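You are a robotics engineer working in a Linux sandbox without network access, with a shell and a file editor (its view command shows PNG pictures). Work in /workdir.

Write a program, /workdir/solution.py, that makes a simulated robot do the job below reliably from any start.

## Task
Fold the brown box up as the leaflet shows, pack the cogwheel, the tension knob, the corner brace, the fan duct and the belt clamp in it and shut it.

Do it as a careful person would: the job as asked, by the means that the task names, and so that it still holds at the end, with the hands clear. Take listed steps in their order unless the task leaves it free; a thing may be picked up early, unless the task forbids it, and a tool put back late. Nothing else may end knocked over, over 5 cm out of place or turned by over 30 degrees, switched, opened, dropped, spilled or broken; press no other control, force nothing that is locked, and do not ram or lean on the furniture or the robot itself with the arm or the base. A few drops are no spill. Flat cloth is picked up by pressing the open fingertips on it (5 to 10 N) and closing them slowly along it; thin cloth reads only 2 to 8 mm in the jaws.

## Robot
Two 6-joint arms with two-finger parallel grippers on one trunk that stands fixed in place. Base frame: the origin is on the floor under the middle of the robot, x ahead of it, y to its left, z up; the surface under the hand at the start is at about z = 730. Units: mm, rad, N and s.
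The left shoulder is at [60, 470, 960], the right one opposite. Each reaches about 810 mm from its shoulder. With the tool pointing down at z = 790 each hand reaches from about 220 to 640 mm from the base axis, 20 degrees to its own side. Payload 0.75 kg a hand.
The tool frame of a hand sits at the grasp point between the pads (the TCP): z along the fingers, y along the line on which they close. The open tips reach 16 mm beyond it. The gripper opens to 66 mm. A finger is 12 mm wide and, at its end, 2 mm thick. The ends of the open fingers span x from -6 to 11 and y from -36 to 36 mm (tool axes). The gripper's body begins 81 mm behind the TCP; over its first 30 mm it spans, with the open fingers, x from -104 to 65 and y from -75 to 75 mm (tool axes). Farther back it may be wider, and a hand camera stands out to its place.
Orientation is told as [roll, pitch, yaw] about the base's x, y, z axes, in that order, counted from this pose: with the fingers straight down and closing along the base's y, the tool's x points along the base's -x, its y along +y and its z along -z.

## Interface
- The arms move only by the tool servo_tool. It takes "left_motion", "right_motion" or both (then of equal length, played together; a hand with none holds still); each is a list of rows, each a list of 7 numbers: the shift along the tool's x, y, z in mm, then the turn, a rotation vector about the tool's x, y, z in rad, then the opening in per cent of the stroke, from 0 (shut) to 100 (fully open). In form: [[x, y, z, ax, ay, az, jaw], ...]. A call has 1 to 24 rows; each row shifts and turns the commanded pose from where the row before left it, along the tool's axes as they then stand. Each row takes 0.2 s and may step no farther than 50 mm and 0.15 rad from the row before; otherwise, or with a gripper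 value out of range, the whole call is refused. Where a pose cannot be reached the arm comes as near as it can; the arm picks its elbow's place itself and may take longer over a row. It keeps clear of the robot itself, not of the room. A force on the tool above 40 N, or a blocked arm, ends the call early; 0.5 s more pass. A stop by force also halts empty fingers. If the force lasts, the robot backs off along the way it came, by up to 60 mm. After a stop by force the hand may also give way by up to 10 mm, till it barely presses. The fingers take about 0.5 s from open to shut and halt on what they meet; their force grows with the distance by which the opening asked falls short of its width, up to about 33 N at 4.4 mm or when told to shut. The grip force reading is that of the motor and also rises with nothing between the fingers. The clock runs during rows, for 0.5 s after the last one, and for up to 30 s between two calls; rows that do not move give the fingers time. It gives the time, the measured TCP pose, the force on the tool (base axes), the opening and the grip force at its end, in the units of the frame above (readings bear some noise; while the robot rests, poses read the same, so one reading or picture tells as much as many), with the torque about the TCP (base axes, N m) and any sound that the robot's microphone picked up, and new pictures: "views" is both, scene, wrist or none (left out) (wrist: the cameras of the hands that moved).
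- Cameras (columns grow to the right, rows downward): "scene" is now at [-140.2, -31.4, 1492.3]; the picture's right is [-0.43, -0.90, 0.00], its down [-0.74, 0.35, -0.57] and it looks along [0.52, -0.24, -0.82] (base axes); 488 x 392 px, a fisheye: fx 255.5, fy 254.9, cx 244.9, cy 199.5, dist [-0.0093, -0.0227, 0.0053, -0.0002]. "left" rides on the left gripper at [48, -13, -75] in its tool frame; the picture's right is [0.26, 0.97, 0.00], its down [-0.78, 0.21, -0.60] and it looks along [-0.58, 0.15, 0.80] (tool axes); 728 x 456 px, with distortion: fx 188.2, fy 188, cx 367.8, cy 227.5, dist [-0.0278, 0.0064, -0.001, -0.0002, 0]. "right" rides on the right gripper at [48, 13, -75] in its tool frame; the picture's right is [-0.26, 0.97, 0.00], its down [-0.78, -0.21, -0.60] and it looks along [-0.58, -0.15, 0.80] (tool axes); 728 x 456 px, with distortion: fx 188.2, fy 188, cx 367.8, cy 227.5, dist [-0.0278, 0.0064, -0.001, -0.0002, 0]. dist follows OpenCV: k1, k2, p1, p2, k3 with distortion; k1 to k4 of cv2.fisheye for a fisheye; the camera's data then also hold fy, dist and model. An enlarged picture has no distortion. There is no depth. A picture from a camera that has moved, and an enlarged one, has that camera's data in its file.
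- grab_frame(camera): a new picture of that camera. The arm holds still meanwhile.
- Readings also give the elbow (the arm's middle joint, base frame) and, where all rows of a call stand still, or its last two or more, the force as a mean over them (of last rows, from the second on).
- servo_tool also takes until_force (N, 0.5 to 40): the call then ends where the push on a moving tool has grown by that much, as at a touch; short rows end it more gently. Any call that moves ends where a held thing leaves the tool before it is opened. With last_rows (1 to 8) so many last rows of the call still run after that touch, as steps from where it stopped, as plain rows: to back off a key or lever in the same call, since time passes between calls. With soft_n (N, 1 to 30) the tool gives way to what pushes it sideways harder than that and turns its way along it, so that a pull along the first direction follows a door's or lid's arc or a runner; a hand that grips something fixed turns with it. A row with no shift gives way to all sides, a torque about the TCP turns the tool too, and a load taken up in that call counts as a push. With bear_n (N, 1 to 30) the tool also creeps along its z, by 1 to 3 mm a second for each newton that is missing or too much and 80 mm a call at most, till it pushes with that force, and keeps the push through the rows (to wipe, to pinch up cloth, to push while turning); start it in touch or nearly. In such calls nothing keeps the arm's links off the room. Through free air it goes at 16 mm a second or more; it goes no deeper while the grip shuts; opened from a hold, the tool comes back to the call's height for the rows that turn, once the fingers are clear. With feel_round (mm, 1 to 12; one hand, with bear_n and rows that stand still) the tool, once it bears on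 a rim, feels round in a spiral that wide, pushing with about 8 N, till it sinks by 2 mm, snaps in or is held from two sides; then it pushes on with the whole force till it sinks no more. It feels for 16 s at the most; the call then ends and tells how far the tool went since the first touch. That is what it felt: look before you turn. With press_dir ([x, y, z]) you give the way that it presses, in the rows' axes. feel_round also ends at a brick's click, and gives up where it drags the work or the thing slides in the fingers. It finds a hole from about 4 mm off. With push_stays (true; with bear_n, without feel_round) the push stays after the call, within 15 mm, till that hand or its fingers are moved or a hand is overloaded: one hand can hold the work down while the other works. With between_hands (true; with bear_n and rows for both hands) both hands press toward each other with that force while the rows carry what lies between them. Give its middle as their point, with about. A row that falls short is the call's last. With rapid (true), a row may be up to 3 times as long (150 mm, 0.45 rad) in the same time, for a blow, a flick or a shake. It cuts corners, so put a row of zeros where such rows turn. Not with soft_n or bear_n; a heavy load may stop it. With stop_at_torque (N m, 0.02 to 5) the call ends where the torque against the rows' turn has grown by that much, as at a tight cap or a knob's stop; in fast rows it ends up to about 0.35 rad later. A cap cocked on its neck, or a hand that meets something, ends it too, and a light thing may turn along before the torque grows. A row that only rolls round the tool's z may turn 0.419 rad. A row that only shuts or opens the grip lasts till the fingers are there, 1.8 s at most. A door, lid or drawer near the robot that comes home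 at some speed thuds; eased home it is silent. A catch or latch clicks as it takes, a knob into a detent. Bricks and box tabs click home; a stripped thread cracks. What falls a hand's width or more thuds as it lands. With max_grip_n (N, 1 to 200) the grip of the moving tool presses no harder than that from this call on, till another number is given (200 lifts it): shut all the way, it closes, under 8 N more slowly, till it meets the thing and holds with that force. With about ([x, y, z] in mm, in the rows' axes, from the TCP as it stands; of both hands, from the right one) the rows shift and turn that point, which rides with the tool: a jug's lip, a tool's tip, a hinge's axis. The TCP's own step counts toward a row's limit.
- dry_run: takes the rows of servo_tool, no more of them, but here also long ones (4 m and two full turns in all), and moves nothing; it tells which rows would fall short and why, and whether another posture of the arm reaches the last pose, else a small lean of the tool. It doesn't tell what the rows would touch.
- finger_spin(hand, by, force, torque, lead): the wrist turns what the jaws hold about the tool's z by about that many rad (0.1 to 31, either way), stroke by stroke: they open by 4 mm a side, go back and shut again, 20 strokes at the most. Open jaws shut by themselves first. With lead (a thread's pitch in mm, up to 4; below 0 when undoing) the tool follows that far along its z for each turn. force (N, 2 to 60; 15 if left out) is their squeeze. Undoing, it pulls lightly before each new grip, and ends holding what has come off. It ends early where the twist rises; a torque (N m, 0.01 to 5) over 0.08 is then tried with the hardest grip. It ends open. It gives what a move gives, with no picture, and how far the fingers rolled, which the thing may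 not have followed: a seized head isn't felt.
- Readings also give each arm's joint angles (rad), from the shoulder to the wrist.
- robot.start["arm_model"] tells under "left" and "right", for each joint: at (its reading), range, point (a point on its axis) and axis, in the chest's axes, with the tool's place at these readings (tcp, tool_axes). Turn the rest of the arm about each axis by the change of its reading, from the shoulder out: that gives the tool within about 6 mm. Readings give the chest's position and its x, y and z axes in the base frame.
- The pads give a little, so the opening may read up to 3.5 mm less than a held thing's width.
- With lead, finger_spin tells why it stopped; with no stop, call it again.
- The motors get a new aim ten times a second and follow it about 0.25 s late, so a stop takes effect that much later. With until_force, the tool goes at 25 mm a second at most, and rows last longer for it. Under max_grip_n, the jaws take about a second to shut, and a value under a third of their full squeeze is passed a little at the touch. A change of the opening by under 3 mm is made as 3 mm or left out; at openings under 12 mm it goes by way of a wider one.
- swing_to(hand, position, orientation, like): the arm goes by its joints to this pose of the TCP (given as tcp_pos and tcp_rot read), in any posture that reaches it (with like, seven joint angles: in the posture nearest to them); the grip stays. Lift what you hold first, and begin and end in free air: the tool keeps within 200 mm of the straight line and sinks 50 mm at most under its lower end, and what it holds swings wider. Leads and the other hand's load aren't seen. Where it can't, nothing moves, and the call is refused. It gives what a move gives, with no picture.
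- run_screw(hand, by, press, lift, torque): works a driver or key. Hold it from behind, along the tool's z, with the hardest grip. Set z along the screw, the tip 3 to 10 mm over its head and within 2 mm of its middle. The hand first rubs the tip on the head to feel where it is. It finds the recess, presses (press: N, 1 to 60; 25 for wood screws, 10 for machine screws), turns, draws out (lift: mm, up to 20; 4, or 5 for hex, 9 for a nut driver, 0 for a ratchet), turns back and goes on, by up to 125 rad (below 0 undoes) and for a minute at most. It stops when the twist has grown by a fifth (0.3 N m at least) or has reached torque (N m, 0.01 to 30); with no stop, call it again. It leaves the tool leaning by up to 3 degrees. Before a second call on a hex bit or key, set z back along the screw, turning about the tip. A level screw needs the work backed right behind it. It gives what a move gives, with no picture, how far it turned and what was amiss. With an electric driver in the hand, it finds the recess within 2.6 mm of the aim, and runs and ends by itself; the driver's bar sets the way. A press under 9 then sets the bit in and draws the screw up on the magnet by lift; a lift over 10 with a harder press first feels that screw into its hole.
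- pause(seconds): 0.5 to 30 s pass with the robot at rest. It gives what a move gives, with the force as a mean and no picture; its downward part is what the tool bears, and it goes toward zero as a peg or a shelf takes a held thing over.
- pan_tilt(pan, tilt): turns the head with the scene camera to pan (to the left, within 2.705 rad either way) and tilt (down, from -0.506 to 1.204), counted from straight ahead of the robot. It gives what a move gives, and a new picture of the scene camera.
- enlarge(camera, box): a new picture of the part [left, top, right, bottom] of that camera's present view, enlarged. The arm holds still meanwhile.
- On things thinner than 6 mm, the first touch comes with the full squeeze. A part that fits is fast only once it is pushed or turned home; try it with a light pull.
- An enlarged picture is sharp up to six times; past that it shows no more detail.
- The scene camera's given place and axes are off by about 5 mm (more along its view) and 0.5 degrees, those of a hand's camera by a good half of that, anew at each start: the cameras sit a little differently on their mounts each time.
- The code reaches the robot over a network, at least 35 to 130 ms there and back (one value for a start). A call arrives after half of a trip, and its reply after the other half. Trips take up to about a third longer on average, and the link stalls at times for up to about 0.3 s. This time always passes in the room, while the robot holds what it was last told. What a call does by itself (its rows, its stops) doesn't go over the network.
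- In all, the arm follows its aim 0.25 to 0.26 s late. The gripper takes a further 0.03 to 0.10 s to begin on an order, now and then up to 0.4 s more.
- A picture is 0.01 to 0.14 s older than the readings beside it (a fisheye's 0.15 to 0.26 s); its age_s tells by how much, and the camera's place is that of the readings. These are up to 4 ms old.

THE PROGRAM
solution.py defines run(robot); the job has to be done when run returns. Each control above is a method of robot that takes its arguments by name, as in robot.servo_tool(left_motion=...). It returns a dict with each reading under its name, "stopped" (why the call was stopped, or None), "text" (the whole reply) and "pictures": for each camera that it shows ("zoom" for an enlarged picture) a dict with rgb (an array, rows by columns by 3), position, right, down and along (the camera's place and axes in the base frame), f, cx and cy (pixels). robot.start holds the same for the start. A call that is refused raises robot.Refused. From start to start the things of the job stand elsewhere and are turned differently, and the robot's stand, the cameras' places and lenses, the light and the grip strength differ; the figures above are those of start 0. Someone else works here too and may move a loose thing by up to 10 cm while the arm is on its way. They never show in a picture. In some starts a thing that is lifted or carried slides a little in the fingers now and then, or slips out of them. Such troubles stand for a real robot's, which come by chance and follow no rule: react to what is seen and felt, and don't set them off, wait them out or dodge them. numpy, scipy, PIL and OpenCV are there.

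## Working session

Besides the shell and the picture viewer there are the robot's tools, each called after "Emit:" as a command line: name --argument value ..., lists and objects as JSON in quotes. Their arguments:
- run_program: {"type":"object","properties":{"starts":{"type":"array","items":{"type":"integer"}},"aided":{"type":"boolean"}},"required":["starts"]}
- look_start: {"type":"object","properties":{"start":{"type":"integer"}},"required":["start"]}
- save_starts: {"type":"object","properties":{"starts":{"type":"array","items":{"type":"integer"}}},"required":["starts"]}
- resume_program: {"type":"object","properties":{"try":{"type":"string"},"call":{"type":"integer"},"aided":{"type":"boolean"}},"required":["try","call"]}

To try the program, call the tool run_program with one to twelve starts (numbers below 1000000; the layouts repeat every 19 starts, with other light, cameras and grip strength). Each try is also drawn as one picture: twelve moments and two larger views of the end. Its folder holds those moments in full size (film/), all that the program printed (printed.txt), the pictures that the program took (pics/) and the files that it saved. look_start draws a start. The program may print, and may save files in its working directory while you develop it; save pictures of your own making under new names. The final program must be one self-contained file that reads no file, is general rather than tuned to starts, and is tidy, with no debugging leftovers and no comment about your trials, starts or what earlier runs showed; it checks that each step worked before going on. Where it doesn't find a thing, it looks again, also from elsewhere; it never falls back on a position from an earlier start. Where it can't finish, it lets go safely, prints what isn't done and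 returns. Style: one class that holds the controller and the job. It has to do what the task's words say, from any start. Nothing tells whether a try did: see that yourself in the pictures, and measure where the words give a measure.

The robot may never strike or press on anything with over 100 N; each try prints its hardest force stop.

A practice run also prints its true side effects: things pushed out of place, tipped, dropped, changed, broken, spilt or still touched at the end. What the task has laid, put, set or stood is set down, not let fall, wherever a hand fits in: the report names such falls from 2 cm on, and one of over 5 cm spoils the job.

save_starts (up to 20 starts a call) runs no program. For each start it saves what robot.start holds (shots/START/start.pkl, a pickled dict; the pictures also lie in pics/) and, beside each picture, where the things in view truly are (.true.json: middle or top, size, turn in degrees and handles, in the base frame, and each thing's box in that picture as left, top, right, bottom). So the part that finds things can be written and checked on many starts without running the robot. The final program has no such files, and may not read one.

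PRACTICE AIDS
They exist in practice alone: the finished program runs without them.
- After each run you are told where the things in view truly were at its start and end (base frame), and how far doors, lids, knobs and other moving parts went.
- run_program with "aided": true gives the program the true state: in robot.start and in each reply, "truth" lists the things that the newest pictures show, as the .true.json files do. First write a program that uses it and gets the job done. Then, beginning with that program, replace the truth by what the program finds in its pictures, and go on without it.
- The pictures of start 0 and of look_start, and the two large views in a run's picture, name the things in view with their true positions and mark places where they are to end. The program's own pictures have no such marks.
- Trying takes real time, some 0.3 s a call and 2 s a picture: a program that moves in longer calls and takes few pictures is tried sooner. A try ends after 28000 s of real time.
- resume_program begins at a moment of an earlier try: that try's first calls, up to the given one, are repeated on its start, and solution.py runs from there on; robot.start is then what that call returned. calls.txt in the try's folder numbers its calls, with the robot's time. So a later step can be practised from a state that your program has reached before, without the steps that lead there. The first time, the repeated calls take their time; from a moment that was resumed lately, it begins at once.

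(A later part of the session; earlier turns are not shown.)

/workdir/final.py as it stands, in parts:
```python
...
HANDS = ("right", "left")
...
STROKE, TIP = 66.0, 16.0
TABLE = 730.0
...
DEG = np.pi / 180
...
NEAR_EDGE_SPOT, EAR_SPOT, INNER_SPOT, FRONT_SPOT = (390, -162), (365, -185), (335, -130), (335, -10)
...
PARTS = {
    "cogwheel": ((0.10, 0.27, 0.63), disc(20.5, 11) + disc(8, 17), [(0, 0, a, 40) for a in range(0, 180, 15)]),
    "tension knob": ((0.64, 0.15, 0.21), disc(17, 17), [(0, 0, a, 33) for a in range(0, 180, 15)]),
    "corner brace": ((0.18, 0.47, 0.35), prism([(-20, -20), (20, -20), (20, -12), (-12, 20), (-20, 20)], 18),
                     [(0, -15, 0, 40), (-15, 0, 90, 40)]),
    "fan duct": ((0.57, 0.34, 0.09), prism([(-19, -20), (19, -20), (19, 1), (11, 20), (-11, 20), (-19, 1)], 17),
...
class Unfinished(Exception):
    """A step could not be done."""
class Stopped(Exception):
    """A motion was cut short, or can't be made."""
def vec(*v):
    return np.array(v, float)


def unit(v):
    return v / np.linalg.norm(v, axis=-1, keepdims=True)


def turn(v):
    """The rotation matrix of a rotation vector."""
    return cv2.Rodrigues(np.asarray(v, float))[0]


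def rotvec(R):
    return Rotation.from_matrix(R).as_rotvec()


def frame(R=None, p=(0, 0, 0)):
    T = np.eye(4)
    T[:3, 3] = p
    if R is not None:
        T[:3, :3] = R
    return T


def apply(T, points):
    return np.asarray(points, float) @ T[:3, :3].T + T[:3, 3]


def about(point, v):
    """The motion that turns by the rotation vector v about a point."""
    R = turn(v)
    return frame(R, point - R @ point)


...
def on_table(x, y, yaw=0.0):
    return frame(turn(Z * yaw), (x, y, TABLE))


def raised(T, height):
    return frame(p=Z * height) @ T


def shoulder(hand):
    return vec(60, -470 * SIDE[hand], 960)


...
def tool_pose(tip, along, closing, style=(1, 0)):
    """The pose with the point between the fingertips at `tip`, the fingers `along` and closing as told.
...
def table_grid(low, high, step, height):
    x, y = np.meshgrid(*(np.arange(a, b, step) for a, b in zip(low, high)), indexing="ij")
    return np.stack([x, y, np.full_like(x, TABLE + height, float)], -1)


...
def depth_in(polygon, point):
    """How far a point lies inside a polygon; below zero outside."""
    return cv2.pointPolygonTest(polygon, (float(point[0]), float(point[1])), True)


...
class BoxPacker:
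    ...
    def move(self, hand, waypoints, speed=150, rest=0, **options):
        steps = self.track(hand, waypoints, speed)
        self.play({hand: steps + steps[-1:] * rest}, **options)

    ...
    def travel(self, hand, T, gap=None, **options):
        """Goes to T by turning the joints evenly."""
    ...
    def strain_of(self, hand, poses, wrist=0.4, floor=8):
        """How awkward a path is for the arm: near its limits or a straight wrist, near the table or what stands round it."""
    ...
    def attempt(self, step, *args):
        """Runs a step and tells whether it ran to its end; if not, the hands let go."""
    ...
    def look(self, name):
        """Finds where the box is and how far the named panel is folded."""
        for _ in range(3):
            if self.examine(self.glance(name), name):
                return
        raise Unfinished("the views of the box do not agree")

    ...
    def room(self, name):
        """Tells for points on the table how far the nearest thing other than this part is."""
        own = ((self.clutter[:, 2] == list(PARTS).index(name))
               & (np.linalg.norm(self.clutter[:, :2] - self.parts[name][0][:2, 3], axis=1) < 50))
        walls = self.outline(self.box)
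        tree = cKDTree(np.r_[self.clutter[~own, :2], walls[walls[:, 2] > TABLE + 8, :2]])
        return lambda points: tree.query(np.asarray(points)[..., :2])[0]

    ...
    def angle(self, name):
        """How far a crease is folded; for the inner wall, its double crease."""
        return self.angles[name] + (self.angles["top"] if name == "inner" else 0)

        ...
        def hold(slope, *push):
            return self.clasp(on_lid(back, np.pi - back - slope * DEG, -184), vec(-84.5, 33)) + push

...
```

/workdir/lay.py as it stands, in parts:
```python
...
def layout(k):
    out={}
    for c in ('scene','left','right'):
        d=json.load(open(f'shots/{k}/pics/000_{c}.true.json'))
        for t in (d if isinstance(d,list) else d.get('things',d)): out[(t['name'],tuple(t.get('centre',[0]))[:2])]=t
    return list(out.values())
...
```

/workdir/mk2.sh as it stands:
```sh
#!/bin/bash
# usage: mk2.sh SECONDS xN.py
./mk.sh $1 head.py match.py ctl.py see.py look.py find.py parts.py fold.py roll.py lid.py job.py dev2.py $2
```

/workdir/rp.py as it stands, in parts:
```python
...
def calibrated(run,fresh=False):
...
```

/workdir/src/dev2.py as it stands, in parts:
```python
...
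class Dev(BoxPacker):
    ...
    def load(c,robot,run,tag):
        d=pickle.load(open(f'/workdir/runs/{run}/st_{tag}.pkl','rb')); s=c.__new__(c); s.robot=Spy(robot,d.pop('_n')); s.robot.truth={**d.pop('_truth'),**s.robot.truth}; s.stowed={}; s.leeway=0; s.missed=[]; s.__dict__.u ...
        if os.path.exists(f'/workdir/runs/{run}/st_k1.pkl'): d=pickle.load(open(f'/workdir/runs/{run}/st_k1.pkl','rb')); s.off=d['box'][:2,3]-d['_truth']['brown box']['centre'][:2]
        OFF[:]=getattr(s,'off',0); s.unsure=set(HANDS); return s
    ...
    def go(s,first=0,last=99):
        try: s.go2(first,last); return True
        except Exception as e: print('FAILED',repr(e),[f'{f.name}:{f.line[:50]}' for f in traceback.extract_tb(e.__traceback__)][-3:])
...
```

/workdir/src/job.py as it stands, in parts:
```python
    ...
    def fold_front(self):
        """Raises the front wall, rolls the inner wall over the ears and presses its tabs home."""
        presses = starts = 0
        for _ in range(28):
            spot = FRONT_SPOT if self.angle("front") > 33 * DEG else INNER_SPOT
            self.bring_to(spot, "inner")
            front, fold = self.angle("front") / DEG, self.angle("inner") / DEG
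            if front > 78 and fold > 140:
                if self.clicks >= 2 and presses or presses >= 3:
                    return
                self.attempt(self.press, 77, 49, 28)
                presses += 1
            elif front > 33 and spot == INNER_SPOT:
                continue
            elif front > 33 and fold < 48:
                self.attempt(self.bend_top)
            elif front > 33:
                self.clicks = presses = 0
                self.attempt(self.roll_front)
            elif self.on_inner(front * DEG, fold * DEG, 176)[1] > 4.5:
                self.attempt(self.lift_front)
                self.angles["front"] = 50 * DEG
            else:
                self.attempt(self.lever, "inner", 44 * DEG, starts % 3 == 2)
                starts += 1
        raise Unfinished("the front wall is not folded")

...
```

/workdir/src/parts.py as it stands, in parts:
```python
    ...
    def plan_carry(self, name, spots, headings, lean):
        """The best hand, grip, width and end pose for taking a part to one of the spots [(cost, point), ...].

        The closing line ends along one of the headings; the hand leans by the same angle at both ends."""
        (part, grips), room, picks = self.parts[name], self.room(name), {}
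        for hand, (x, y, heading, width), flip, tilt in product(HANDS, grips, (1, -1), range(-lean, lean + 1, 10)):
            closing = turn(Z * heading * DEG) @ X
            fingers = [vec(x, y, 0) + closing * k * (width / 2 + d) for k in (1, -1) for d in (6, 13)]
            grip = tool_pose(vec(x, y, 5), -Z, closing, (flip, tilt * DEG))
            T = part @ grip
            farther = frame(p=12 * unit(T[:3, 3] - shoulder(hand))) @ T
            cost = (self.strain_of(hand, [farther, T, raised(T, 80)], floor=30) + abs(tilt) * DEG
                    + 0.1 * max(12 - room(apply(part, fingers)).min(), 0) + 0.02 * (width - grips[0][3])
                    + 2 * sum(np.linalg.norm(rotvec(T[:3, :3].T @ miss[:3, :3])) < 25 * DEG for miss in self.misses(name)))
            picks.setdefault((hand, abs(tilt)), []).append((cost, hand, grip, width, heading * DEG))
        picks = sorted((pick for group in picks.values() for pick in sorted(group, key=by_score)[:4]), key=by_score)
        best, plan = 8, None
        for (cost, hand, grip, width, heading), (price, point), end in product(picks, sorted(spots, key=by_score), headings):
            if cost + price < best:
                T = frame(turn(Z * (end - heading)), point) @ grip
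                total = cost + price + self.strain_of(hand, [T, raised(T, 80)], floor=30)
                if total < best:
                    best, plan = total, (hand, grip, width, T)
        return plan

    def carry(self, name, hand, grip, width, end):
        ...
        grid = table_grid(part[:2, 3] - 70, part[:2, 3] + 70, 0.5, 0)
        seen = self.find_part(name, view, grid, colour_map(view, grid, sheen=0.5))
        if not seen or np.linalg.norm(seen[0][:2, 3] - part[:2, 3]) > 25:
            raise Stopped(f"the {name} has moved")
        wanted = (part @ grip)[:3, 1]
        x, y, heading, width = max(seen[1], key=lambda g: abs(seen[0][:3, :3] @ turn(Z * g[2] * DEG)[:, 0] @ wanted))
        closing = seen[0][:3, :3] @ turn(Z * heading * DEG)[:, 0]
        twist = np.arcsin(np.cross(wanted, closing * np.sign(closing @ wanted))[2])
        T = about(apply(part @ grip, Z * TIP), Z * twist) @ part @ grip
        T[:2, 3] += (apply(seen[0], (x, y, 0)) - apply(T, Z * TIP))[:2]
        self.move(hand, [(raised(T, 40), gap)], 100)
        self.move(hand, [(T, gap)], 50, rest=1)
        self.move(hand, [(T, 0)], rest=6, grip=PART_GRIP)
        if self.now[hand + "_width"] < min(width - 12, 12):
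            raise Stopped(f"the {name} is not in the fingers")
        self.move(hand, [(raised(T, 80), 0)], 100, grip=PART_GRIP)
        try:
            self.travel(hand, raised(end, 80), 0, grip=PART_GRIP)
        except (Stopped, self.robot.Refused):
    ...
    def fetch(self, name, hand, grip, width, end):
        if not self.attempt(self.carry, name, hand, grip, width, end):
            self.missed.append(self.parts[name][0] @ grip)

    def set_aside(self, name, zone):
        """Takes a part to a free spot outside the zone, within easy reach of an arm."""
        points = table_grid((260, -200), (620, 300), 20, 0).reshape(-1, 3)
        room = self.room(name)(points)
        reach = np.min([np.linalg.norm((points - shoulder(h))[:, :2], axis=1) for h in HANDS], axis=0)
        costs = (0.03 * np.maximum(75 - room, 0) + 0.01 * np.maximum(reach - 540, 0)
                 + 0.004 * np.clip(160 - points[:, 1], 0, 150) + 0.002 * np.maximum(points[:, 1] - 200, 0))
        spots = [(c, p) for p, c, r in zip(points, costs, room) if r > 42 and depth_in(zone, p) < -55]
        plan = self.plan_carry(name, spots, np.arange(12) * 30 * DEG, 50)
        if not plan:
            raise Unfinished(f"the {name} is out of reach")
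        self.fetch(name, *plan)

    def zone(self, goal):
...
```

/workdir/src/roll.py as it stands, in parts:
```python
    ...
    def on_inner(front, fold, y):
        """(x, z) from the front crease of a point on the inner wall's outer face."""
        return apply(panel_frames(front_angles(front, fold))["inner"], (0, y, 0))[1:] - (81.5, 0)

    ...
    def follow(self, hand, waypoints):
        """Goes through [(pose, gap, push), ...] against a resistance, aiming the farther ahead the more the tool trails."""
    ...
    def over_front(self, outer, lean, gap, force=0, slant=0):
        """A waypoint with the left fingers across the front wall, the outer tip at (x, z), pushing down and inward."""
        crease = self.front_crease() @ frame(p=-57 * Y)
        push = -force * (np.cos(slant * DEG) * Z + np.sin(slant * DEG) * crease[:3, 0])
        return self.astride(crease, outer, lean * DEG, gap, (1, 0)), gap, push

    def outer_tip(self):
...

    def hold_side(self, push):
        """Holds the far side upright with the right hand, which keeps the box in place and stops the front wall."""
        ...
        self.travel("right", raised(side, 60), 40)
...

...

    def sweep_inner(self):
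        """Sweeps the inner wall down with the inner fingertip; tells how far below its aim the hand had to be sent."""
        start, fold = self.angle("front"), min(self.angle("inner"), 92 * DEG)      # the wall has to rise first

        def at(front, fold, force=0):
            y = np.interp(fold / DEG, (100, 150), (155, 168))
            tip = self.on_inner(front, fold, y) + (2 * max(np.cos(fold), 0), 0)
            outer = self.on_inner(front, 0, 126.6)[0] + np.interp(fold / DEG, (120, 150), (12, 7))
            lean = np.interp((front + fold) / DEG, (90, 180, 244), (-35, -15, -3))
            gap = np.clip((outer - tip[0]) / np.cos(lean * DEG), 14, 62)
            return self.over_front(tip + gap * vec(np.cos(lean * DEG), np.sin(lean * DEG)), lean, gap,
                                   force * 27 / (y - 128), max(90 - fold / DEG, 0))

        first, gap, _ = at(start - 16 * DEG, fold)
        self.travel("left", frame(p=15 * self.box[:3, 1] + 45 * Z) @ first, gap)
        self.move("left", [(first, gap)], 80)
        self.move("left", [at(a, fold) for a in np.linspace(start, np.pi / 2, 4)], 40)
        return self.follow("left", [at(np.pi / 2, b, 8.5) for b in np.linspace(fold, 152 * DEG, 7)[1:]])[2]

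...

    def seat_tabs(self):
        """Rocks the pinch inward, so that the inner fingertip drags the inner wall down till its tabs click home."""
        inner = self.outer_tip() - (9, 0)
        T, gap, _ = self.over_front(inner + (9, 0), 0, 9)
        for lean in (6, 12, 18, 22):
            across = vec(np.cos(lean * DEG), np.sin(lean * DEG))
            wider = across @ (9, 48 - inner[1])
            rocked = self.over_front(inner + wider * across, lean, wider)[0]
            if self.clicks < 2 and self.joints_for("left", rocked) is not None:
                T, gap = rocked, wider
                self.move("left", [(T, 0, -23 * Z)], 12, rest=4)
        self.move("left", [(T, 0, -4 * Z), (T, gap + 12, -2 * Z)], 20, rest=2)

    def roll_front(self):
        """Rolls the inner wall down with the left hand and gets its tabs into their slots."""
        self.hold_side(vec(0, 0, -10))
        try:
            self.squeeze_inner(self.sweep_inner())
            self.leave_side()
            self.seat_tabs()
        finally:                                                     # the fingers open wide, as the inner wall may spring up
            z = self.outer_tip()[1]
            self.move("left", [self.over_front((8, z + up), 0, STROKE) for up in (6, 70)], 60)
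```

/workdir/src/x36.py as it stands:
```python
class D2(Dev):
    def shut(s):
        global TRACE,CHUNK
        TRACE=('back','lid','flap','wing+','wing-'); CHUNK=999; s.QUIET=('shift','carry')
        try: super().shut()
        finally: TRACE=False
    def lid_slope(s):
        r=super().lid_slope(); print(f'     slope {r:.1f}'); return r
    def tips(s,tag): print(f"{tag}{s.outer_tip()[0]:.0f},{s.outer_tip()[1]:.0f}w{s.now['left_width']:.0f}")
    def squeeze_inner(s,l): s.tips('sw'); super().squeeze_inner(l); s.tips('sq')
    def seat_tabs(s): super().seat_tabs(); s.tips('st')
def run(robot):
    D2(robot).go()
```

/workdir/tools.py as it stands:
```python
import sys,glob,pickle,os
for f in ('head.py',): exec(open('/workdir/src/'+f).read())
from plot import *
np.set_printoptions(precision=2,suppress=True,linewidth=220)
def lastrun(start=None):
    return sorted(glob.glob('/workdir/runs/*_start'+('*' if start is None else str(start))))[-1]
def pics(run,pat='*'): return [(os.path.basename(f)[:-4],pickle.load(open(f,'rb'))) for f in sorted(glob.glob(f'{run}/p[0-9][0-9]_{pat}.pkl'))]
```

```bash
cd /workdir; ./lg 102_start120 | tail -12 | cut -c1-700; cat f10.py; cat mock1.py | head -50; ls runs/102_start120/st_* | tr '\n' ' '
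```

```text
== 3 the near side (call 99) > 102 shift (388,-162,-0.3) [3] > 111 lever side- (395,-163,-0.9) [3] > 128 lever side- FIRM (402,-164,-1.3) [3] > 145 lever side- > 161 shift (388,-163,0.0) [4]true[0] > 170 lever side- FIRM !! 179 (right hand):  40 N STOP lever self.move(hand, [(T, max(gap - 12, 0), press) for T, gap in (394,-163,-0.3) [10] > 186 lever side- (398,-163,-0.4) [27] > 203 stand_up side- (397,-165,-0.9) [85]
== 4 the front ears (call 217) > 220 shift (362,-184,0.0) [-1] > 229 turn_ear front ear+ (359,-189,1.6) [91] (359,-189,1.6) [0] > 246 turn_ear front ear- (357,-191,0.4) [91]
== 5 the back ears (call 259) (357,-191,0.4) [-2] > 263 turn_ear back ear+ (354,-191,1.0) [91] (355,-191,0.6) [0] > 280 turn_ear back ear- (352,-184,3.4) [89]
== 6 the front wall (call 294) > 297 carry corner brace left tilt 0 w 40 from (307,66,68.0) to [427.5 147.  751. ]
corner brace:  (305,68,66.0) (array([304.8,  68.5]), 67.0, 0) > 312 shift (332,-132,0.7) [0,0,1] > 323 lever inner (333,-144,1.4) [1,8,3]true[0,0,8] > 342 lift_front > 359 carry tension knob left tilt 0 w 33 from (320,159,-116.0) to [360. 200. 751.]
tension knob:  (320,162,78.0) (array([317.8, 161.5]), 67.0, 0) > 371 carry corner brace left tilt 0 w 40 from (418,157,122.0) to [487.5 107.  751. ]
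corner brace:  (417,160,120.0) (array([415.8, 160.5]), 120.0, 0) > 385 shift (334,-13,0.9) [45,4,16]true[49,1,10] > 397 bend_top (332,-13,1.7) [53,44,27]true[53,58,11] > 426 roll_front sw7,16w33 :: 454 ['heard: click, click'] sq1,12w9 st4,15w21 (335,-15,1.3) [90,86,91]true[89,80,99] > 465 press (335,-15,1.3) [91,90,88]true[89,94,85]
== 7 the far wing (call 476) > 479 shift (331,-98,0.4) [4]true[0] q [102,57] > 488 lever wing+ (323,-97,-2.2) [6]true[10] > 505 lever wing+ FIRM > 521 shift (332,-100,-0.6) [25] > 530 lever wing+ > 546 shift (333,-100,0.0) [35] > 555 stand_up wing+ (330,-102,0.4) [96]
== 8 the near wing (call 570) > 573 shift (386,-162,0.0) [3] > 582 lever wing- (393,-162,0.4) [2] > 599 lever wing- FIRM (399,-163,1.0) [2] > 616 lever wing- (406,-161,1.0) [2] > 633 lever wing- FIRM > 649 shift (390,-162,-0.4) [2] > 658 lever wing- (398,-162,-0.0) [2] > 675 lever wing- FIRM (402,-163,0.4) [2] > 692 lever wing- (408,-163,0.4) [4]true[0] > 709 lever wing- FIRM !! 718 (right hand):  52 N STOP lever self.move(hand, [(T, max(gap - 12, 0), press) for T, gap in > 724 shift (389,-166,0.9) [6]true[11] > 733 lever wing- !! 742 (right hand):  45 N STOP lever self.move(hand, [(T, max(gap - 12, 0), press) for T, gap in (396,-165,1.8) [24] > 749 lever wing- > 765 shift (388,-164,0.7) [50
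== 9 the tuck flap (call 788) (388,-164,0.4) [4]true[0] > 792 lever flap (389,-156,0.4) [24] > 809 lever flap > 825 shift (388,-161,0.6) [43] > 834 stand_up flap (383,-157,1.9) [75]
== 10 the back wall (call 846) > 849 shift (327,-111,0.3) [0,0] > 858 raise_back (327,-108,2.1) [34,0]
== 11 packing (call 875) > 878 shift (337,-12,0.1) [] FAILED Unfinished('the fan duct is out of reach') ['told:try: f()', 'pack:self.set_aside(name, self.zone(self.box))         ', 'set_aside:raise Unfinished(f"the {name} is out of reach")']
from rp import *
import time
base={'side-':89.7,'side+':89.8,'front ear+':89.6,'front ear-':89.6,'back ear+':90,'back ear-':90,'front':89.4,'top':94,'inner':85,'wing+':90,'wing-':92,'flap':70,'back':33,'lid':0}
s=calibrated('094_start108'); s.missed=[]; s.box=on_table(335,-10); s.angles.update({k:v*DEG for k,v in base.items()})
s.clutter=np.array([[900,900,6.]])
got=[]
s.fetch=lambda name,hand,grip,width,end: got.append((hand,np.arccos(-grip[2,2])/DEG,end[:2,3]))
places=[apply(s.box,(x,y,CARD+.5)) for x,y in PLACES_IN_BOX]; spots=[(0.02*k,p) for k,p in enumerate(places)]
name=sys.argv[1]; tmax=0
for y in range(380,-300,-60):
    row=''
    for x in range(240,700,40):
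        s.parts={name:(on_table(x,y,(x*7+y*3)%180*DEG),PARTS[name][2])}; t=time.time()
        if depth_in(s.zone(s.box),(x,y))>-15: row+='  .   '; continue
        plan=s.plan_carry(name,spots,(np.pi/2,-np.pi/2),20)
        if plan: row+=f' P{plan[0][0]}{np.arccos(-plan[1][2,2])/DEG:02.0f} '
        else:
            try:
                s.set_aside(name,s.zone(s.box)); h,tl,e=got[-1]
                s.parts={name:(on_table(*e),PARTS[name][2])}
                ok=s.plan_carry(name,spots,(np.pi/2,-np.pi/2),20)
                row+=f' a{h[0]}{tl:02.0f}'+(' ' if ok else '!')
            except Unfinished: row+=' XXXX '
        tmax=max(tmax,time.time()-t)
    print(f'{y:5d}',row)
print('      ',' '.join(f'{x:5d}' for x in range(240,700,40)),tmax)
import sys,time,pickle,traceback
from lay import layout
for f in 'head ctl see look parts fold roll lid job'.split(): src=globals().get('src','')+open(f'src/{f}.py').read()
exec(src)
class R:
    class Refused(Exception): pass
    def __init__(s,k): s.start=pickle.load(open(f'shots/{k}/start.pkl','rb'))
    def pause(s,**k): s.job.t+=k['seconds']; return s.job.now
class M(BoxPacker):
    t=0
    def setq(s,h,q,gap,push):
        s.aim[h]=q; s.gap[h]=gap; s.push[h]=push; s.now[h+'_joint angles']=np.insert(q,2,0); s.now[h+'_width']=gap or 30; s.now[h+'_wrist_force']=[0,0,20]
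    def swing(s,h,q): s.setq(h,q,66,np.zeros(3))
    def play(s,tr,grip=200,**o):
        for h,t in tr.items():
            s.t+=0.2*len(t)+0.6
            for q,_,_ in t:
                if s.cur!='look' and (q[4]<0.12 or q[2]<0.45): s.warn.add(f'{s.cur}:q2={q[2]:.1f},q4={q[4]:.1f}')
            s.setq(h,*t[-1])
    def prepare(s):
        for h in HANDS: s.swing(h,s.joints_for(h,s.park_pose(h)))
    def view(s,c,p): return None
    def locate(s,v,n): pass
    def refine(s,v,n): pass
    def survey(s):
        s.park(); s.parts={n:(T,PARTS[n][2]) for n,T in s.P.items()}; c=[]
        for n,T,(a,b) in [(n,T,(40,40) if n!='belt clamp' else (42,24)) for n,T in s.P.items()]+s.O:
            g=table_grid((-a/2,-b/2),(a/2+1,b/2+1),4,-TABLE).reshape(-1,3)
            if n in('cogwheel','tension knob'): g=g[np.hypot(*g[:,:2].T)<20]
            c+=[(*p[:2],list(PARTS).index(n) if n in PARTS else 6) for p in apply(T,g)]
        s.clutter=np.array(c)
    def packed(s): return {n:T[:3,3] for n,T in s.P.items() if s.inside(T[:3,3])}
    def attempt(s,step,*a):
        n=step.__name__; n=a[0].__name__ if n=='with_floor_held' else n; s.cur=n+(' '+a[0] if a and isinstance(a[0],str) else ''); A=s.angles
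        if n=='carry':
            nm,h,grip,w,end=a; T0=s.P[nm]; s.travel(h,raised(T0@grip,80)); s.move(h,[(T0@grip,0)]); s.travel(h,raised(end,80)); s.move(h,[(end,0)]); s.P[nm]=T=end@np.linalg.inv(grip); s.t+=12
            s.log.append(f"{nm[:4]}:{h[0]}{np.arccos(-grip[2,2])/DEG:.0f}"+('' if s.inside(T[:3,3]) else f"({T[0,3]:.0f},{T[1,3]:.0f})")); return True
        try: step(*a)
        except Stopped as e: raise Unfinished(s.cur+' '+str(e))
        if n=='lever':
            if a[0]=='inner': A.update(front_angles(0,10*DEG))
            else: A[a[0]]+=22*DEG
        if n in('stand_up','turn_ear'): A[a[0]]=87*DEG
        if n=='lift_front': A['front']=49*DEG
        if n=='roll_front': A.update(front_angles(np.pi/2,np.pi))
        if n=='press': s.clicks=2
        s.cur='look'
for k in [int(a) for a in sys.argv[1:]] or range(19):
    r=R(k); j=M(r); r.job=j; j.now=dict(r.start); j.warn=set(); j.log=[]; j.cur='look'; L=layout(k); t0=time.time()
    ot=lambda t,d=0:on_table(*t['centre'][:2],np.radians(t['yaw']-d))
runs/102_start120/st_102.pkl runs/102_start120/st_111.pkl runs/102_start120/st_128.pkl runs/102_start120/st_145.pkl runs/102_start120/st_161.pkl runs/102_start120/st_170.pkl runs/102_start120/st_186.pkl runs/102_start120/st_203.pkl runs/102_start120/st_220.pkl runs/102_start120/st_229.pkl runs/102_start120/st_24.pkl runs/102_start120/st_246.pkl runs/102_start120/st_263.pkl runs/102_start120/st_280.pkl runs/102_start120/st_297.pkl runs/102_start120/st_312.pkl runs/102_start120/st_323.pkl runs/102_start120/st_342.pkl runs/102_start120/st_359.pkl runs/102_start120/st_36.pkl runs/102_start120/st_371.pkl runs/102_start120/st_385.pkl runs/102_start120/st_397.pkl runs/102_start120/st_426.pkl runs/102_start120/st_465.pkl runs/102_start120/st_479.pkl runs/102_start120/st_488.pkl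 runs/102_start120/st_505.pkl runs/102_start120/st_51.pkl runs/102_start120/st_521.pkl runs/102_start120/st_530.pkl runs/102_start120/st_546.pkl runs/102_start120/st_555.pkl runs/102_start120/st_573.pkl runs/102_start120/st_582.pkl runs/102_start120/st_599.pkl runs/102_start120/st_616.pkl runs/102_start120/st_633.pkl runs/102_start120/st_649.pkl runs/102_start120/st_658.pkl runs/102_start120/st_675.pkl runs/102_start120/st_68.pkl runs/102_start120/st_692.pkl runs/102_start120/st_709.pkl runs/102_start120/st_724.pkl runs/102_start120/st_733.pkl runs/102_start120/st_749.pkl runs/102_start120/st_765.pkl runs/102_start120/st_774.pkl runs/102_start120/st_792.pkl runs/102_start120/st_809.pkl runs/102_start120/st_825.pkl runs/102_start120/st_834.pkl runs/102_start120/st_849.pkl runs/102_start120/st_85.pkl runs/102_start120/st_858.pkl runs/102_start120/st_878.pkl runs/102_start120/st_k0.pkl runs/102_start120/st_k1.pkl runs/102_start120/st_k10.pkl runs/102_start120/st_k11.pkl runs/102_start120/st_k2.pkl runs/102_start120/st_k3.pkl runs/102_start120/st_k4.pkl runs/102_start120/st_k5.pkl runs/102_start120/st_k6.pkl runs/102_start120/st_k7.pkl runs/102_start120/st_k8.pkl runs/102_start120/st_k9.pkl 
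```

View /workdir/runs/102_start120/film.png

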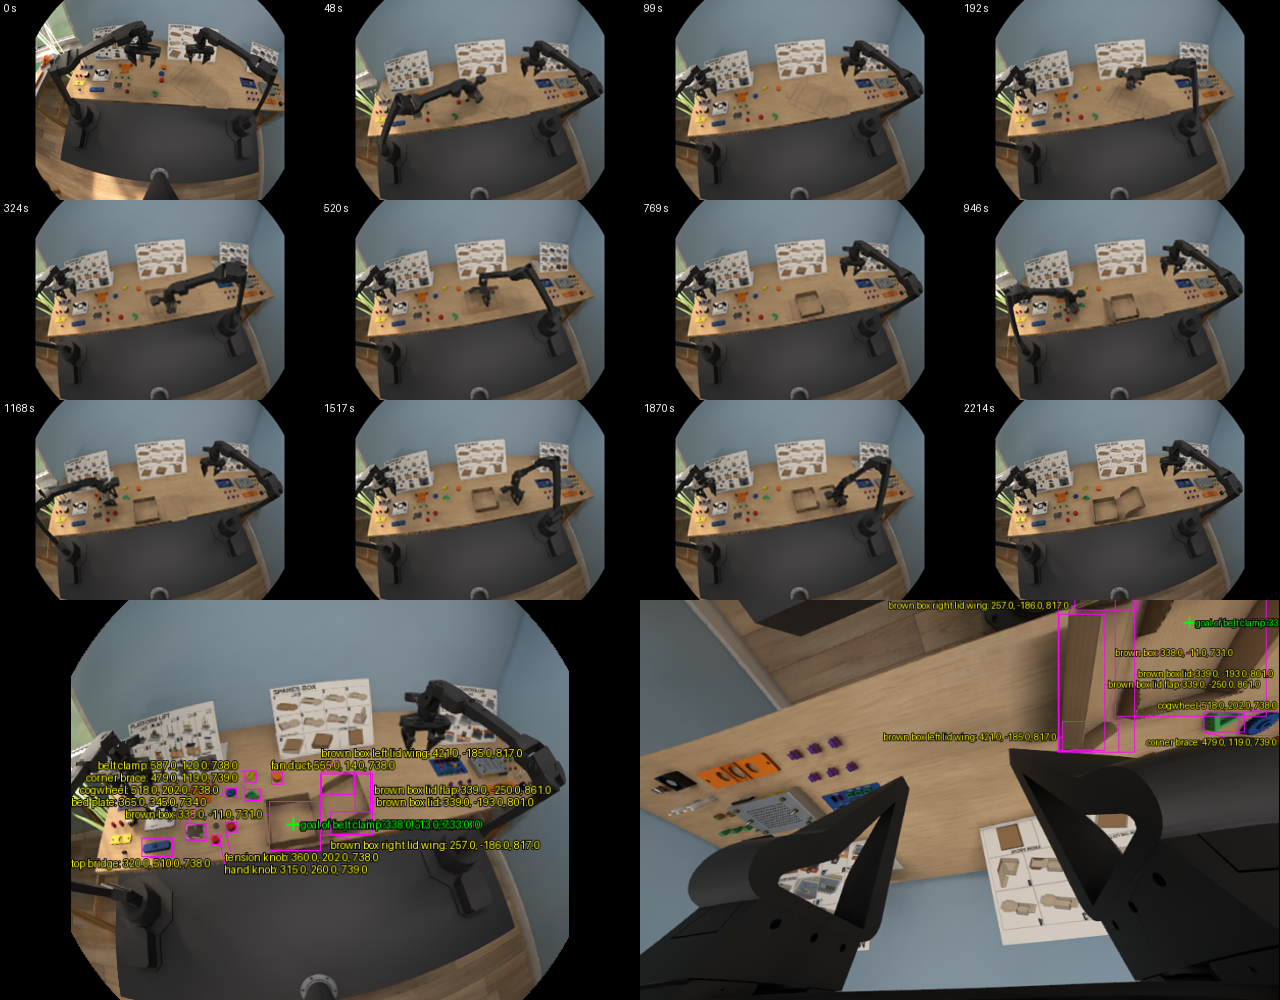

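```bash
cd /workdir; cat rp.py; ./lg 102_start120 1 1 | cut -c1-900; ls runs/102_start120 | grep "^p08[789]\|^p09"; cat > f14.py <<'E'
from rp import *
import glob,time
d=pickle.load(open('runs/102_start120/st_878.pkl','rb'))
s=calibrated('102_start120'); 
for k in ('box','angles','parts','clutter','others','errors'): setattr(s,k,d[k])
s.missed=[]; s.box=on_table(337,-12)
print({n:(p[0][:2,3].round(),round(rotvec(p[0][:3,:3])[2]/DEG)) for n,p in s.parts.items()})
name='fan duct'
zone=s.zone(s.box)
points = table_grid((260, -200), (620, 300), 20, 0).reshape(-1, 3); room=s.room(name)(points)
print([tuple(p[:2].astype(int)) for p,r in zip(points,room) if r>42 and depth_in(zone,p)<-55])
(part,grips)=s.parts[name]; rm=s.room(name)
for hand,(x,y,heading,width),flip,tilt in product(HANDS,grips,(1,-1),range(-60,61,10)):
    closing = turn(Z * heading * DEG) @ X
    grip = tool_pose(vec(x, y, 5), -Z, closing, (flip, tilt * DEG)); T=part@grip
    farther = frame(p=12 * unit(T[:3, 3] - shoulder(hand))) @ T
    c=s.strain_of(hand,[farther,T,raised(T,80)],floor=30)
    if c<np.inf: print(hand,heading,flip,tilt,round(c,2))
E
python3 f14.py
```

```text
"""offline helpers on recorded pictures of a run"""
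import json,cv2,numpy as np,sys,glob,os,pickle
src=''.join(open(f'/workdir/src/{n}.py').read()+'\n' for n in 'head match ctl see look find parts fold roll lid job'.split())
exec(src)
np.set_printoptions(precision=2,suppress=True,linewidth=200)
def pic(run,name):
    d=json.load(open(f'/workdir/runs/{run}/pics/{name}.json')); d['rgb']=cv2.imread(f'/workdir/runs/{run}/pics/{name}.png')[:,:,::-1].copy(); return d
def bare():
    s=BoxPacker.__new__(BoxPacker); s.rng=np.random.default_rng(0); s.box=np.eye(4); s.angles=dict.fromkeys(PANELS,0.0); s.scene_error=np.eye(4)
    s.parts={}; s.stowed={}; s.others=np.zeros((0,3)); s.clutter=np.zeros((0,3)); return s
def bstr(B): return f"({B[0,3]:.0f},{B[1,3]:.0f},{rotvec(B[:3,:3])[2]/DEG:.1f})"
START=pickle.load(open('/workdir/shots/0/start.pkl','rb'))
IN_TOOL=BoxPacker(type('R',(),{'start':START})).in_tool
def set_joints(s,hand,p):
    T=camera_pose(p)@np.linalg.inv(IN_TOOL[hand]); q=solve_joints(hand,T,vec(0,0,0,0,1,0))
    if q is not None: s.now[hand+'_joint angles']=np.insert(q,2,0)
    return q
def names(run): return [os.path.basename(f)[:-4] for f in sorted(glob.glob(f'/workdir/runs/{run}/pics/*.png'),key=lambda f:int(os.path.basename(f).split('_')[0]))]
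def calibrated(run,fresh=False):
    f=f'/workdir/runs/{run}/cal2.pkl'; s=bare(); s.now={}; s.in_tool=IN_TOOL; s.errors={h:np.zeros(18) for h in HANDS}
    if os.path.exists(f) and not fresh: s.errors,s.scene_error,s.box=pickle.load(open(f,'rb')); return s
    N=names(run); p=pic(run,'004_zoom'); s.view=lambda *a:(p,camera_pose(p)); sf=s.find_blank(); views=[]
    for n in N[N.index('004_zoom')+1:]:
        hand=n.split('_')[1]
        if hand not in HANDS: break
        p=pic(run,n); set_joints(s,hand,p); it=s.camera_in_tool(hand,p); fit=s.place_camera(p,s.hand_camera(hand,it),vec(7,7,5,.04,.04,.04))
        if fit: views.append((hand,s.joints(hand),it,np.linalg.inv(s.box)@fit[0],fit[1])); s.adjust(views,sf)
    s.nviews=[sum(v[0]==h for v in views) for h in HANDS]
    pickle.dump((s.errors,s.scene_error,s.box),open(f,'wb')); del s.view; return s
def view(s,run,n,hand=None):
    p=pic(run,n if isinstance(n,str) else f'{n:03d}_zoom')
    if p['position'][2]>1400: return p,s.scene_error@camera_pose(p)
    if hand is None:
        k=p['rgb'].shape; hand=[h for h in HANDS if set_joints(s,h,p) is not None][0]
    set_joints(s,hand,p); pose=s.hand_camera(hand,s.camera_in_tool(hand,p))
    for k in (1,-1): cv2.fillConvexPoly(p['rgb'],cv2.convexHull(np.int32(project(p,pose,apply(s.pose(hand),OPEN_FINGER*(1,k,1))))),0)
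    return p,pose
PAL=np.uint8([(255,80,0),(0,0,255),(0,200,0),(0,140,255),(0,255,255),(120,160,190),(40,40,40)])
##### 102_start120 
== 1 clearing the box's way (call 23) > 24 carry cogwheel left tilt 20 w 40 from (492,28,-48.0) to [515.3 202.7 752.1]
cogwheel:  (492,30,-128.0) (array([489.8,  30.5]), 18.0, 0) > 36 carry tension knob left tilt 0 w 33 from (422,23,70.0) to [320. 160. 751.]
tension knob:  (422,24,52.0) (array([420.8,  25.5]), 28.0, 0)
p0873_S_back.pkl
p0873_S_back.png
p0875_W_back.pkl
p0875_W_back.png
p0877_S_base.pkl
p0877_S_base.png
p0878_V.pkl
p0878_V.png
p0885_S_base.pkl
p0885_S_base.png
p0887_W_inside.pkl
p0887_W_inside.png
p0889_V.pkl
p0889_V.png
{'cogwheel': (array([519., 200.]), -98), 'tension knob': (array([361., 200.]), 18), 'corner brace': (array([478., 116.]), 122), 'fan duct': (array([553.,  12.]), 96), 'belt clamp': (array([585., 118.]), 136)}
[(np.int64(280), np.int64(140)), (np.int64(280), np.int64(160)), (np.int64(280), np.int64(180)), (np.int64(280), np.int64(200)), (np.int64(300), np.int64(140)), (np.int64(300), np.int64(160)), (np.int64(300), np.int64(180)), (np.int64(300), np.int64(200)), (np.int64(320), np.int64(140)), (np.int64(340), np.int64(140)), (np.int64(360), np.int64(140)), (np.int64(380), np.int64(140)), (np.int64(400), np.int64(140)), (np.int64(420), np.int64(140)), (np.int64(420), np.int64(160)), (np.int64(440), np.int64(160)), (np.int64(440), np.int64(180)), (np.int64(440), np.int64(200)), (np.int64(440), np.int64(220)), (np.int64(460), np.int64(180)), (np.int64(460), np.int64(220)), (np.int64(480), np.int64(-140)), (np.int64(480), np.int64(-120)), (np.int64(480), np.int64(-100)), (np.int64(480), np.int64(-80)), (np.int64(480), np.int64(0)), (np.int64(480), np.int64(20)), (np.int64(480), np.int64(40)), (np.int64(500), np.int64(-200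)), (np.int64(500), np.int64(-180)), (np.int64(500), np.int64(-160)), (np.int64(500), np.int64(-140)), (np.int64(500), np.int64(-120)), (np.int64(500), np.int64(-100)), (np.int64(500), np.int64(-80)), (np.int64(500), np.int64(-60)), (np.int64(500), np.int64(-40)), (np.int64(500), np.int64(-20)), (np.int64(500), np.int64(40)), (np.int64(520), np.int64(-200)), (np.int64(520), np.int64(-180)), (np.int64(520), np.int64(-160)), (np.int64(520), np.int64(-140)), (np.int64(520), np.int64(-120)), (np.int64(520), np.int64(-100)), (np.int64(520), np.int64(-80)), (np.int64(520), np.int64(-60)), (np.int64(520), np.int64(-40)), (np.int64(520), np.int64(60)), (np.int64(540), np.int64(-200)), (np.int64(540), np.int64(-180)), (np.int64(540), np.int64(-160)), (np.int64(540), np.int64(-140)), (np.int64(540), np.int64(-120)), (np.int64(540), np.int64(-100)), (np.int64(540), np.int64(-80)), (np.int64(540), np.int64(-60)), (np.int64(540), np.int64(-40)), (np.int64(560), np.int64(-200)), (np.int64(560), np.int64(-180)), (np.int64(560), np.int64(-160)), (np.int64(560), np.int64(-140)), (np.int64(560), np.int64(-120)), (np.int64(560), np.int64(-100)), (np.int64(560), np.int64(-80)), (np.int64(560), np.int64(-60)), (np.int64(560), np.int64(-40)), (np.int64(580), np.int64(-200)), (np.int64(580), np.int64(-180)), (np.int64(580), np.int64(-160)), (np.int64(580), np.int64(-140)), (np.int64(580), np.int64(-120)), (np.int64(580), np.int64(-100)), (np.int64(580), np.int64(-80)), (np.int64(580), np.int64(-60)), (np.int64(600), np.int64(-200)), (np.int64(600), np.int64(-180)), (np.int64(600), np.int64(-160)), (np.int64(600), np.int64(-140)), (np.int64(600), np.int64(-120)), (np.int64(600), np.int64(-100)), (np.int64(600), np.int64(-80)), (np.int64(600), np.int64(-60)), (np.int64(600), np.int64(200)), (np.int64(600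), np.int64(220))]
```

```bash
cd /workdir; cat lay.py | head -20; cat > f15.py <<'E'
from rp import *
from lay import layout
s=calibrated('102_start120')
for k in range(19):
    L=layout(k); print(k,[(n[:4],int(L[n]['centre'][0]),int(L[n]['centre'][1])) for n in PARTS if min(np.hypot(L[n]['centre'][0]-60,L[n]['centre'][1]-k2*470) for k2 in(1,-1))>570])
# reach by (distance from shoulder, angle of closing line off the perpendicular)
for hand in HANDS:
  for d in (620,640,660,680,700,720,740):
    row=''
    for off in (0,10,20,30,40,45):
        best=(np.inf,None)
        sh=shoulder(hand); rad=np.arctan2(-sh[1],500); p=vec(sh[0]+d*np.cos(rad),sh[1]+d*np.sin(rad),TABLE+5)
        worst=(0,None)
        for sg in (1,-1):
            best=(np.inf,None)
            for flip,tilt in product((1,-1),range(-60,61,10)):
                T=tool_pose(p,-Z,turn(Z*(rad+np.pi/2+sg*off*DEG))@X,(flip,tilt*DEG))
                c=s.strain_of(hand,[frame(p=12*unit(T[:3,3]-sh))@T,T,raised(T,80)],floor=30)+abs(tilt)*DEG
                if c<best[0]: best=(c,tilt)
            if best[0]>worst[0]: worst=best
        row+=f' {worst[0]:5.1f}/{abs(worst[1]) if worst[1] is not None else 0:2d}'
    print(hand,d,row)
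E
python3 f15.py
```

```text
from tools import *
import json
def layout(k):
    out={}
    for c in ('scene','left','right'):
        d=json.load(open(f'shots/{k}/pics/000_{c}.true.json'))
        for t in (d if isinstance(d,list) else d.get('things',d)): out[(t['name'],tuple(t.get('centre',[0]))[:2])]=t
    return list(out.values())
if __name__=='__main__':
  ims=[]; s=0.3
  col={'cogwheel':(255,80,0),'tension knob':(0,0,255),'corner brace':(0,160,0),'fan duct':(0,130,255),'belt clamp':(0,220,220)}
  for k in range(19):
    im=np.full((215,372,3),255,np.uint8); px=lambda p:(int((560-p[1])*s),int((800-p[0])*s))
    def blank(B,c):
        for n,(_,_,_,o) in PANELS.items(): cv2.polylines(im,[np.array([px(p) for p in apply(B,[(x,y,0) for x,y in o])])],True,c,1)
    blank(frame(None,(390,-165,0)),(255,210,210)); blank(frame(None,(335,-130,0)),(210,235,210))
    for t in layout(k):
        if t['name']=='brown box': blank(frame(turn(Z*np.radians(t['yaw']-180)),(*t['centre'][:2],0)),(40,80,130))
        elif t['name'].startswith('brown') or 'size' not in t: continue
        else:Traceback (most recent call last):
  File "/workdir/f15.py", line 5, in <module>
    L=layout(k); print(k,[(n[:4],int(L[n]['centre'][0]),int(L[n]['centre'][1])) for n in PARTS if min(np.hypot(L[n]['centre'][0]-60,L[n]['centre'][1]-k2*470) for k2 in(1,-1))>570])
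                                                                                                  ~~~^^^^^^^^^^^^^^^^^^^^^^^^^^^^^^^^^^^^^^^^^^^^^^^^^^^^^^^^^^^^^^^^^^^^^^^^^
  File "/workdir/f15.py", line 5, in <genexpr>
    L=layout(k); print(k,[(n[:4],int(L[n]['centre'][0]),int(L[n]['centre'][1])) for n in PARTS if min(np.hypot(L[n]['centre'][0]-60,L[n]['centre'][1]-k2*470) for k2 in(1,-1))>570])
                                                                                                               ~^^^
TypeError: list indices must be integers or slices, not str
```

```bash
cd /workdir; sed -i 's/L=layout(k); print/L={t["name"]:t for t in layout(k)}; print/; s/for n in PARTS if min/for n in PARTS if n in L and min/' f15.py; python3 f15.py
```

```text
0 []
1 [('cogw', 411, 16), ('tens', 499, 68), ('fan ', 498, -4)]
2 [('cogw', 547, 27), ('fan ', 528, -46)]
3 [('cogw', 518, 119), ('corn', 455, -47)]
4 []
5 [('tens', 527, 44), ('belt', 587, 135)]
6 [('cogw', 492, 30), ('tens', 423, 24), ('fan ', 555, 14), ('belt', 587, 120)]
7 [('tens', 624, 105), ('corn', 415, 3), ('fan ', 494, 56)]
8 [('tens', 521, -59), ('corn', 507, 0), ('belt', 566, 43)]
9 [('tens', 579, 140), ('corn', 535, 10)]
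10 [('tens', 448, 1), ('corn', 520, -98), ('fan ', 527, 124)]
11 [('corn', 581, 122)]
12 [('fan ', 549, 121)]
13 [('cogw', 554, -8), ('tens', 479, -78)]
14 [('cogw', 476, 40)]
15 []
16 [('tens', 471, 63)]
17 [('cogw', 551, 142)]
18 [('cogw', 613, 172), ('corn', 564, 105)]
right 620    0.4/20   0.4/20   0.4/20   0.4/20   0.4/20   0.4/20
right 640    0.4/20   0.4/20   0.4/20   0.4/20   0.6/30   0.6/30
right 660    0.5/30   0.5/30   0.6/30   0.6/30   0.9/40   inf/ 0
right 680    0.5/30   0.6/30   0.8/40   0.9/40   inf/ 0   inf/ 0
right 700    1.0/40   0.8/40   3.8/50   inf/ 0   inf/ 0   inf/ 0
right 720    5.3/50   inf/ 0   inf/ 0   inf/ 0   inf/ 0   inf/ 0
right 740    inf/ 0   inf/ 0   inf/ 0   inf/ 0   inf/ 0   inf/ 0
left 620    0.4/20   0.4/20   0.4/20   0.4/20   0.4/20   0.4/20
left 640    0.4/20   0.4/20   0.4/20   0.4/20   0.6/30   0.6/30
left 660    0.5/30   0.5/30   0.6/30   0.6/30   0.9/40   inf/ 0
left 680    0.5/30   1.0/40   0.8/40   0.9/40   inf/ 0   inf/ 0
left 700    0.7/40   0.8/40   3.7/50   inf/ 0   inf/ 0   inf/ 0
left 720   11.2/60   inf/ 0   inf/ 0   inf/ 0   inf/ 0   inf/ 0
left 740    inf/ 0   inf/ 0   inf/ 0   inf/ 0   inf/ 0   inf/ 0
```

```bash
cd /workdir; mkdir -p old/src_ctx16 && cp src/*.py old/src_ctx16/ && python3 - <<'E'
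import re
p='src/parts.py'; t=open(p).read()
def sub(a,b):
    global t
    assert t.count(a)==1,(a,t.count(a)); t=t.replace(a,b)
sub('''        for hand, (x, y, heading, width), flip, tilt in product(HANDS, grips, (1, -1), range(-lean, lean + 1, 10)):
            closing = turn(Z * heading * DEG) @ X
''','''        skews = (0,) if len(grips) > 2 else (0, 20, -20)                # at the end of its reach a hand can't stand square
        for hand, (x, y, heading, width), skew, flip, tilt in product(HANDS, grips, skews, (1, -1), range(-lean, lean + 1, 10)):
            heading, width = heading + skew, width + 0.4 * abs(skew)
            closing = turn(Z * heading * DEG) @ X
''')
sub('''floor=30) + abs(tilt) * DEG
''','''floor=30) + abs(tilt) * DEG + 0.1 * abs(skew)
''')
sub('''        T = about(apply(part @ grip, Z * TIP), Z * twist) @ part @ grip
        T[:2, 3] += (apply(seen[0], (x, y, 0)) - apply(T, Z * TIP))[:2]
''','''        for share in (1, 0.5, 0):
            T = about(apply(part @ grip, Z * TIP), Z * share * twist) @ part @ grip
            T[:2, 3] += (apply(seen[0], (x, y, 0)) - apply(T, Z * TIP))[:2]
            if self.strain_of(hand, [frame(p=6 * unit(T[:3, 3] - shoulder(hand))) @ T, raised(T, 80)]) < np.inf:
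                break
''')
sub('''        if not plan:
            raise Unfinished(f"the {name} is out of reach")
        self.fetch(name, *plan)
''','''        if plan:
            self.fetch(name, *plan)
        else:
            self.missed.append(self.parts[name][0])
''')
open(p,'w').write(t)

p='src/roll.py'; t=open(p).read()
i=t.index('    def sweep_inner(self):')
t=t[:i]+'''    def sweep_inner(self, slack):
        """Sweeps the inner wall down with the inner fingertip, the outer one `slack` mm off the upright front wall.

        Tells how far below its aim the hand had to be sent."""
        start, fold = self.angle("front"), min(self.angle("inner"), 92 * DEG)      # the wall has to rise first

        def at(front, fold, force=0):
            y = np.interp(fold / DEG, (100, 150), (155, 168))
            tip = self.on_inner(front, fold, y) + (2 * max(np.cos(fold), 0), 0)
            outer = self.on_inner(front, 0, 126.6)[0] + np.interp(fold / DEG, (120, 150), (slack, 7))
            lean = np.interp((front + fold) / DEG, (90, 180, 244), (-35, -15, -3))
            gap = np.clip((outer - tip[0]) / np.cos(lean * DEG), 14, 62)
            return self.over_front(tip + gap * vec(np.cos(lean * DEG), np.sin(lean * DEG)), lean, gap,
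                                   force * 27 / (y - 128), max(90 - fold / DEG, 0))

        first, gap, _ = at(start - 16 * DEG, fold)
        self.travel("left", frame(p=15 * self.box[:3, 1] + 45 * Z) @ first, gap)
        self.move("left", [(first, gap)], 80)
        with suppress(Stopped):                                      # the inner wall may jam on the ears
            self.move("left", [at(a, fold) for a in np.linspace(start, np.pi / 2, 4)], 40)
            return self.follow("left", [at(np.pi / 2, b, 8.5) for b in np.linspace(fold, 152 * DEG, 7)[1:]])[2]
        return 0

    def straddle_front(self):
        """Takes the left fingers down on both sides of the rolled front wall."""
        self.travel("left", *self.over_front((12, 100), 0, 40)[:2])
        self.move("left", [self.over_front((12, 40), 0, 40)], 80)
        return self.follow("left", [self.over_front((5, 14), 0, 30)])[2]

    def squeeze_inner(self, lower):
        """Squeezes the inner wall against the front wall; where it jams, with a deeper hold."""
        def pinch(z, push):
            self.move("left", [(self.over_front((1.5, z), 0, 10)[0], 0, -push * Z)], 25, rest=4)
            return self.now["left_width"] < 11

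        for force in (0, 12, 16, 20):
            with suppress(Stopped):
                if force:
                    self.move("left", [self.over_front((3, 5), 0, 34, force)], 25, rest=3)
                z = self.outer_tip()[1]
                if z < 28 and pinch(*((z, 4) if force else (13 + lower, 6))) and force == 12 and z < 10:
                    self.move("left", [self.over_front((5, z + 1), 0, 20)], 25, rest=2)
                    self.follow("left", [self.over_front((5, 15), 0, 20)])       # on the floor the tip would catch in a slot
                    pinch(self.outer_tip()[1], 3)
            if self.now["left_width"] < 11:
                z = self.outer_tip()[1]
                if z > 11:
                    self.move("left", [(self.over_front((1.5, min(z, 13)), 0, 10)[0], 0, -19 * Z)], 40, rest=2, grip=11)
                return
        raise Stopped("the inner wall does not close")

'''+t[t.index('    def seat_tabs(self):'):]
sub('''    def roll_front(self):
        """Rolls the inner wall down with the left hand and gets its tabs into their slots."""
        self.hold_side(vec(0, 0, -10))
        try:
            self.squeeze_inner(self.sweep_inner())
''','''    def roll_front(self, approach, *args):
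        """Rolls the inner wall down with the left hand and gets its tabs into their slots."""
        self.clicks = 0
        self.hold_side(vec(0, 0, -10))
        try:
            self.squeeze_inner(approach(*args))
''')
open(p,'w').write(t)

p='src/job.py'; t=open(p).read()
sub('''        presses = starts = 0
        for _ in range(28):
            spot = FRONT_SPOT''','''        starts = rolls = presses = 0
        pressed = False
        for _ in range(32):
            spot = FRONT_SPOT''')
sub('''                if self.clicks >= 2 and presses or presses >= 3:
                    return
                self.attempt(self.press, 77, 49, 28)
                presses += 1
''','''                if pressed and (self.clicks >= 2 or presses >= 5):
                    return
                if pressed:                                          # the tabs stand beside their slots
                    self.attempt(self.roll_front, self.straddle_front)
                else:
                    self.attempt(self.press, 77, 49, 28)
                    presses += 1
                pressed = not pressed
''')
sub('''                self.clicks = presses = 0
                self.attempt(self.roll_front)
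''','''                self.attempt(self.roll_front, self.sweep_inner, (12, 3, 7)[rolls % 3])
                rolls, pressed = rolls + 1, False
''')
open(p,'w').write(t)
E
sed -i 's/def squeeze_inner(s,l)/def squeeze_inner(s,l)/' src/x36.py
cat > src/x38.py <<'E'
def run(robot):
    global TRACE,CHUNK
    CHUNK=999
    s=Dev.load(robot,'097_start106','370'); s.unsure=set(); TRACE=('front','top','inner'); s.attempt(s.roll_front,s.sweep_inner,12); s.QUIET=('shift','press'); s.LIMIT=4; s.go(6,6)
    s.LIMIT=3; s.attempt(s.roll_front,s.straddle_front); s.look('inner')
E
./mk2.sh 900 x38.py; cat >> f14.py <<'E'
got=[]; s.fetch=lambda *a: got.append(a)
t=time.time(); s.set_aside(name,zone); print(time.time()-t,[(a[1],np.arccos(-a[2][2,2])/DEG,a[3],a[4][:3,3]) for a in got])
E
python3 f14.py | tail -1
```

```text
0.057909488677978516 [('right', np.float64(40.00000000000001), 46.0, array([302.74, 137.23, 751.11]))]
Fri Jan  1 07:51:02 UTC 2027
```

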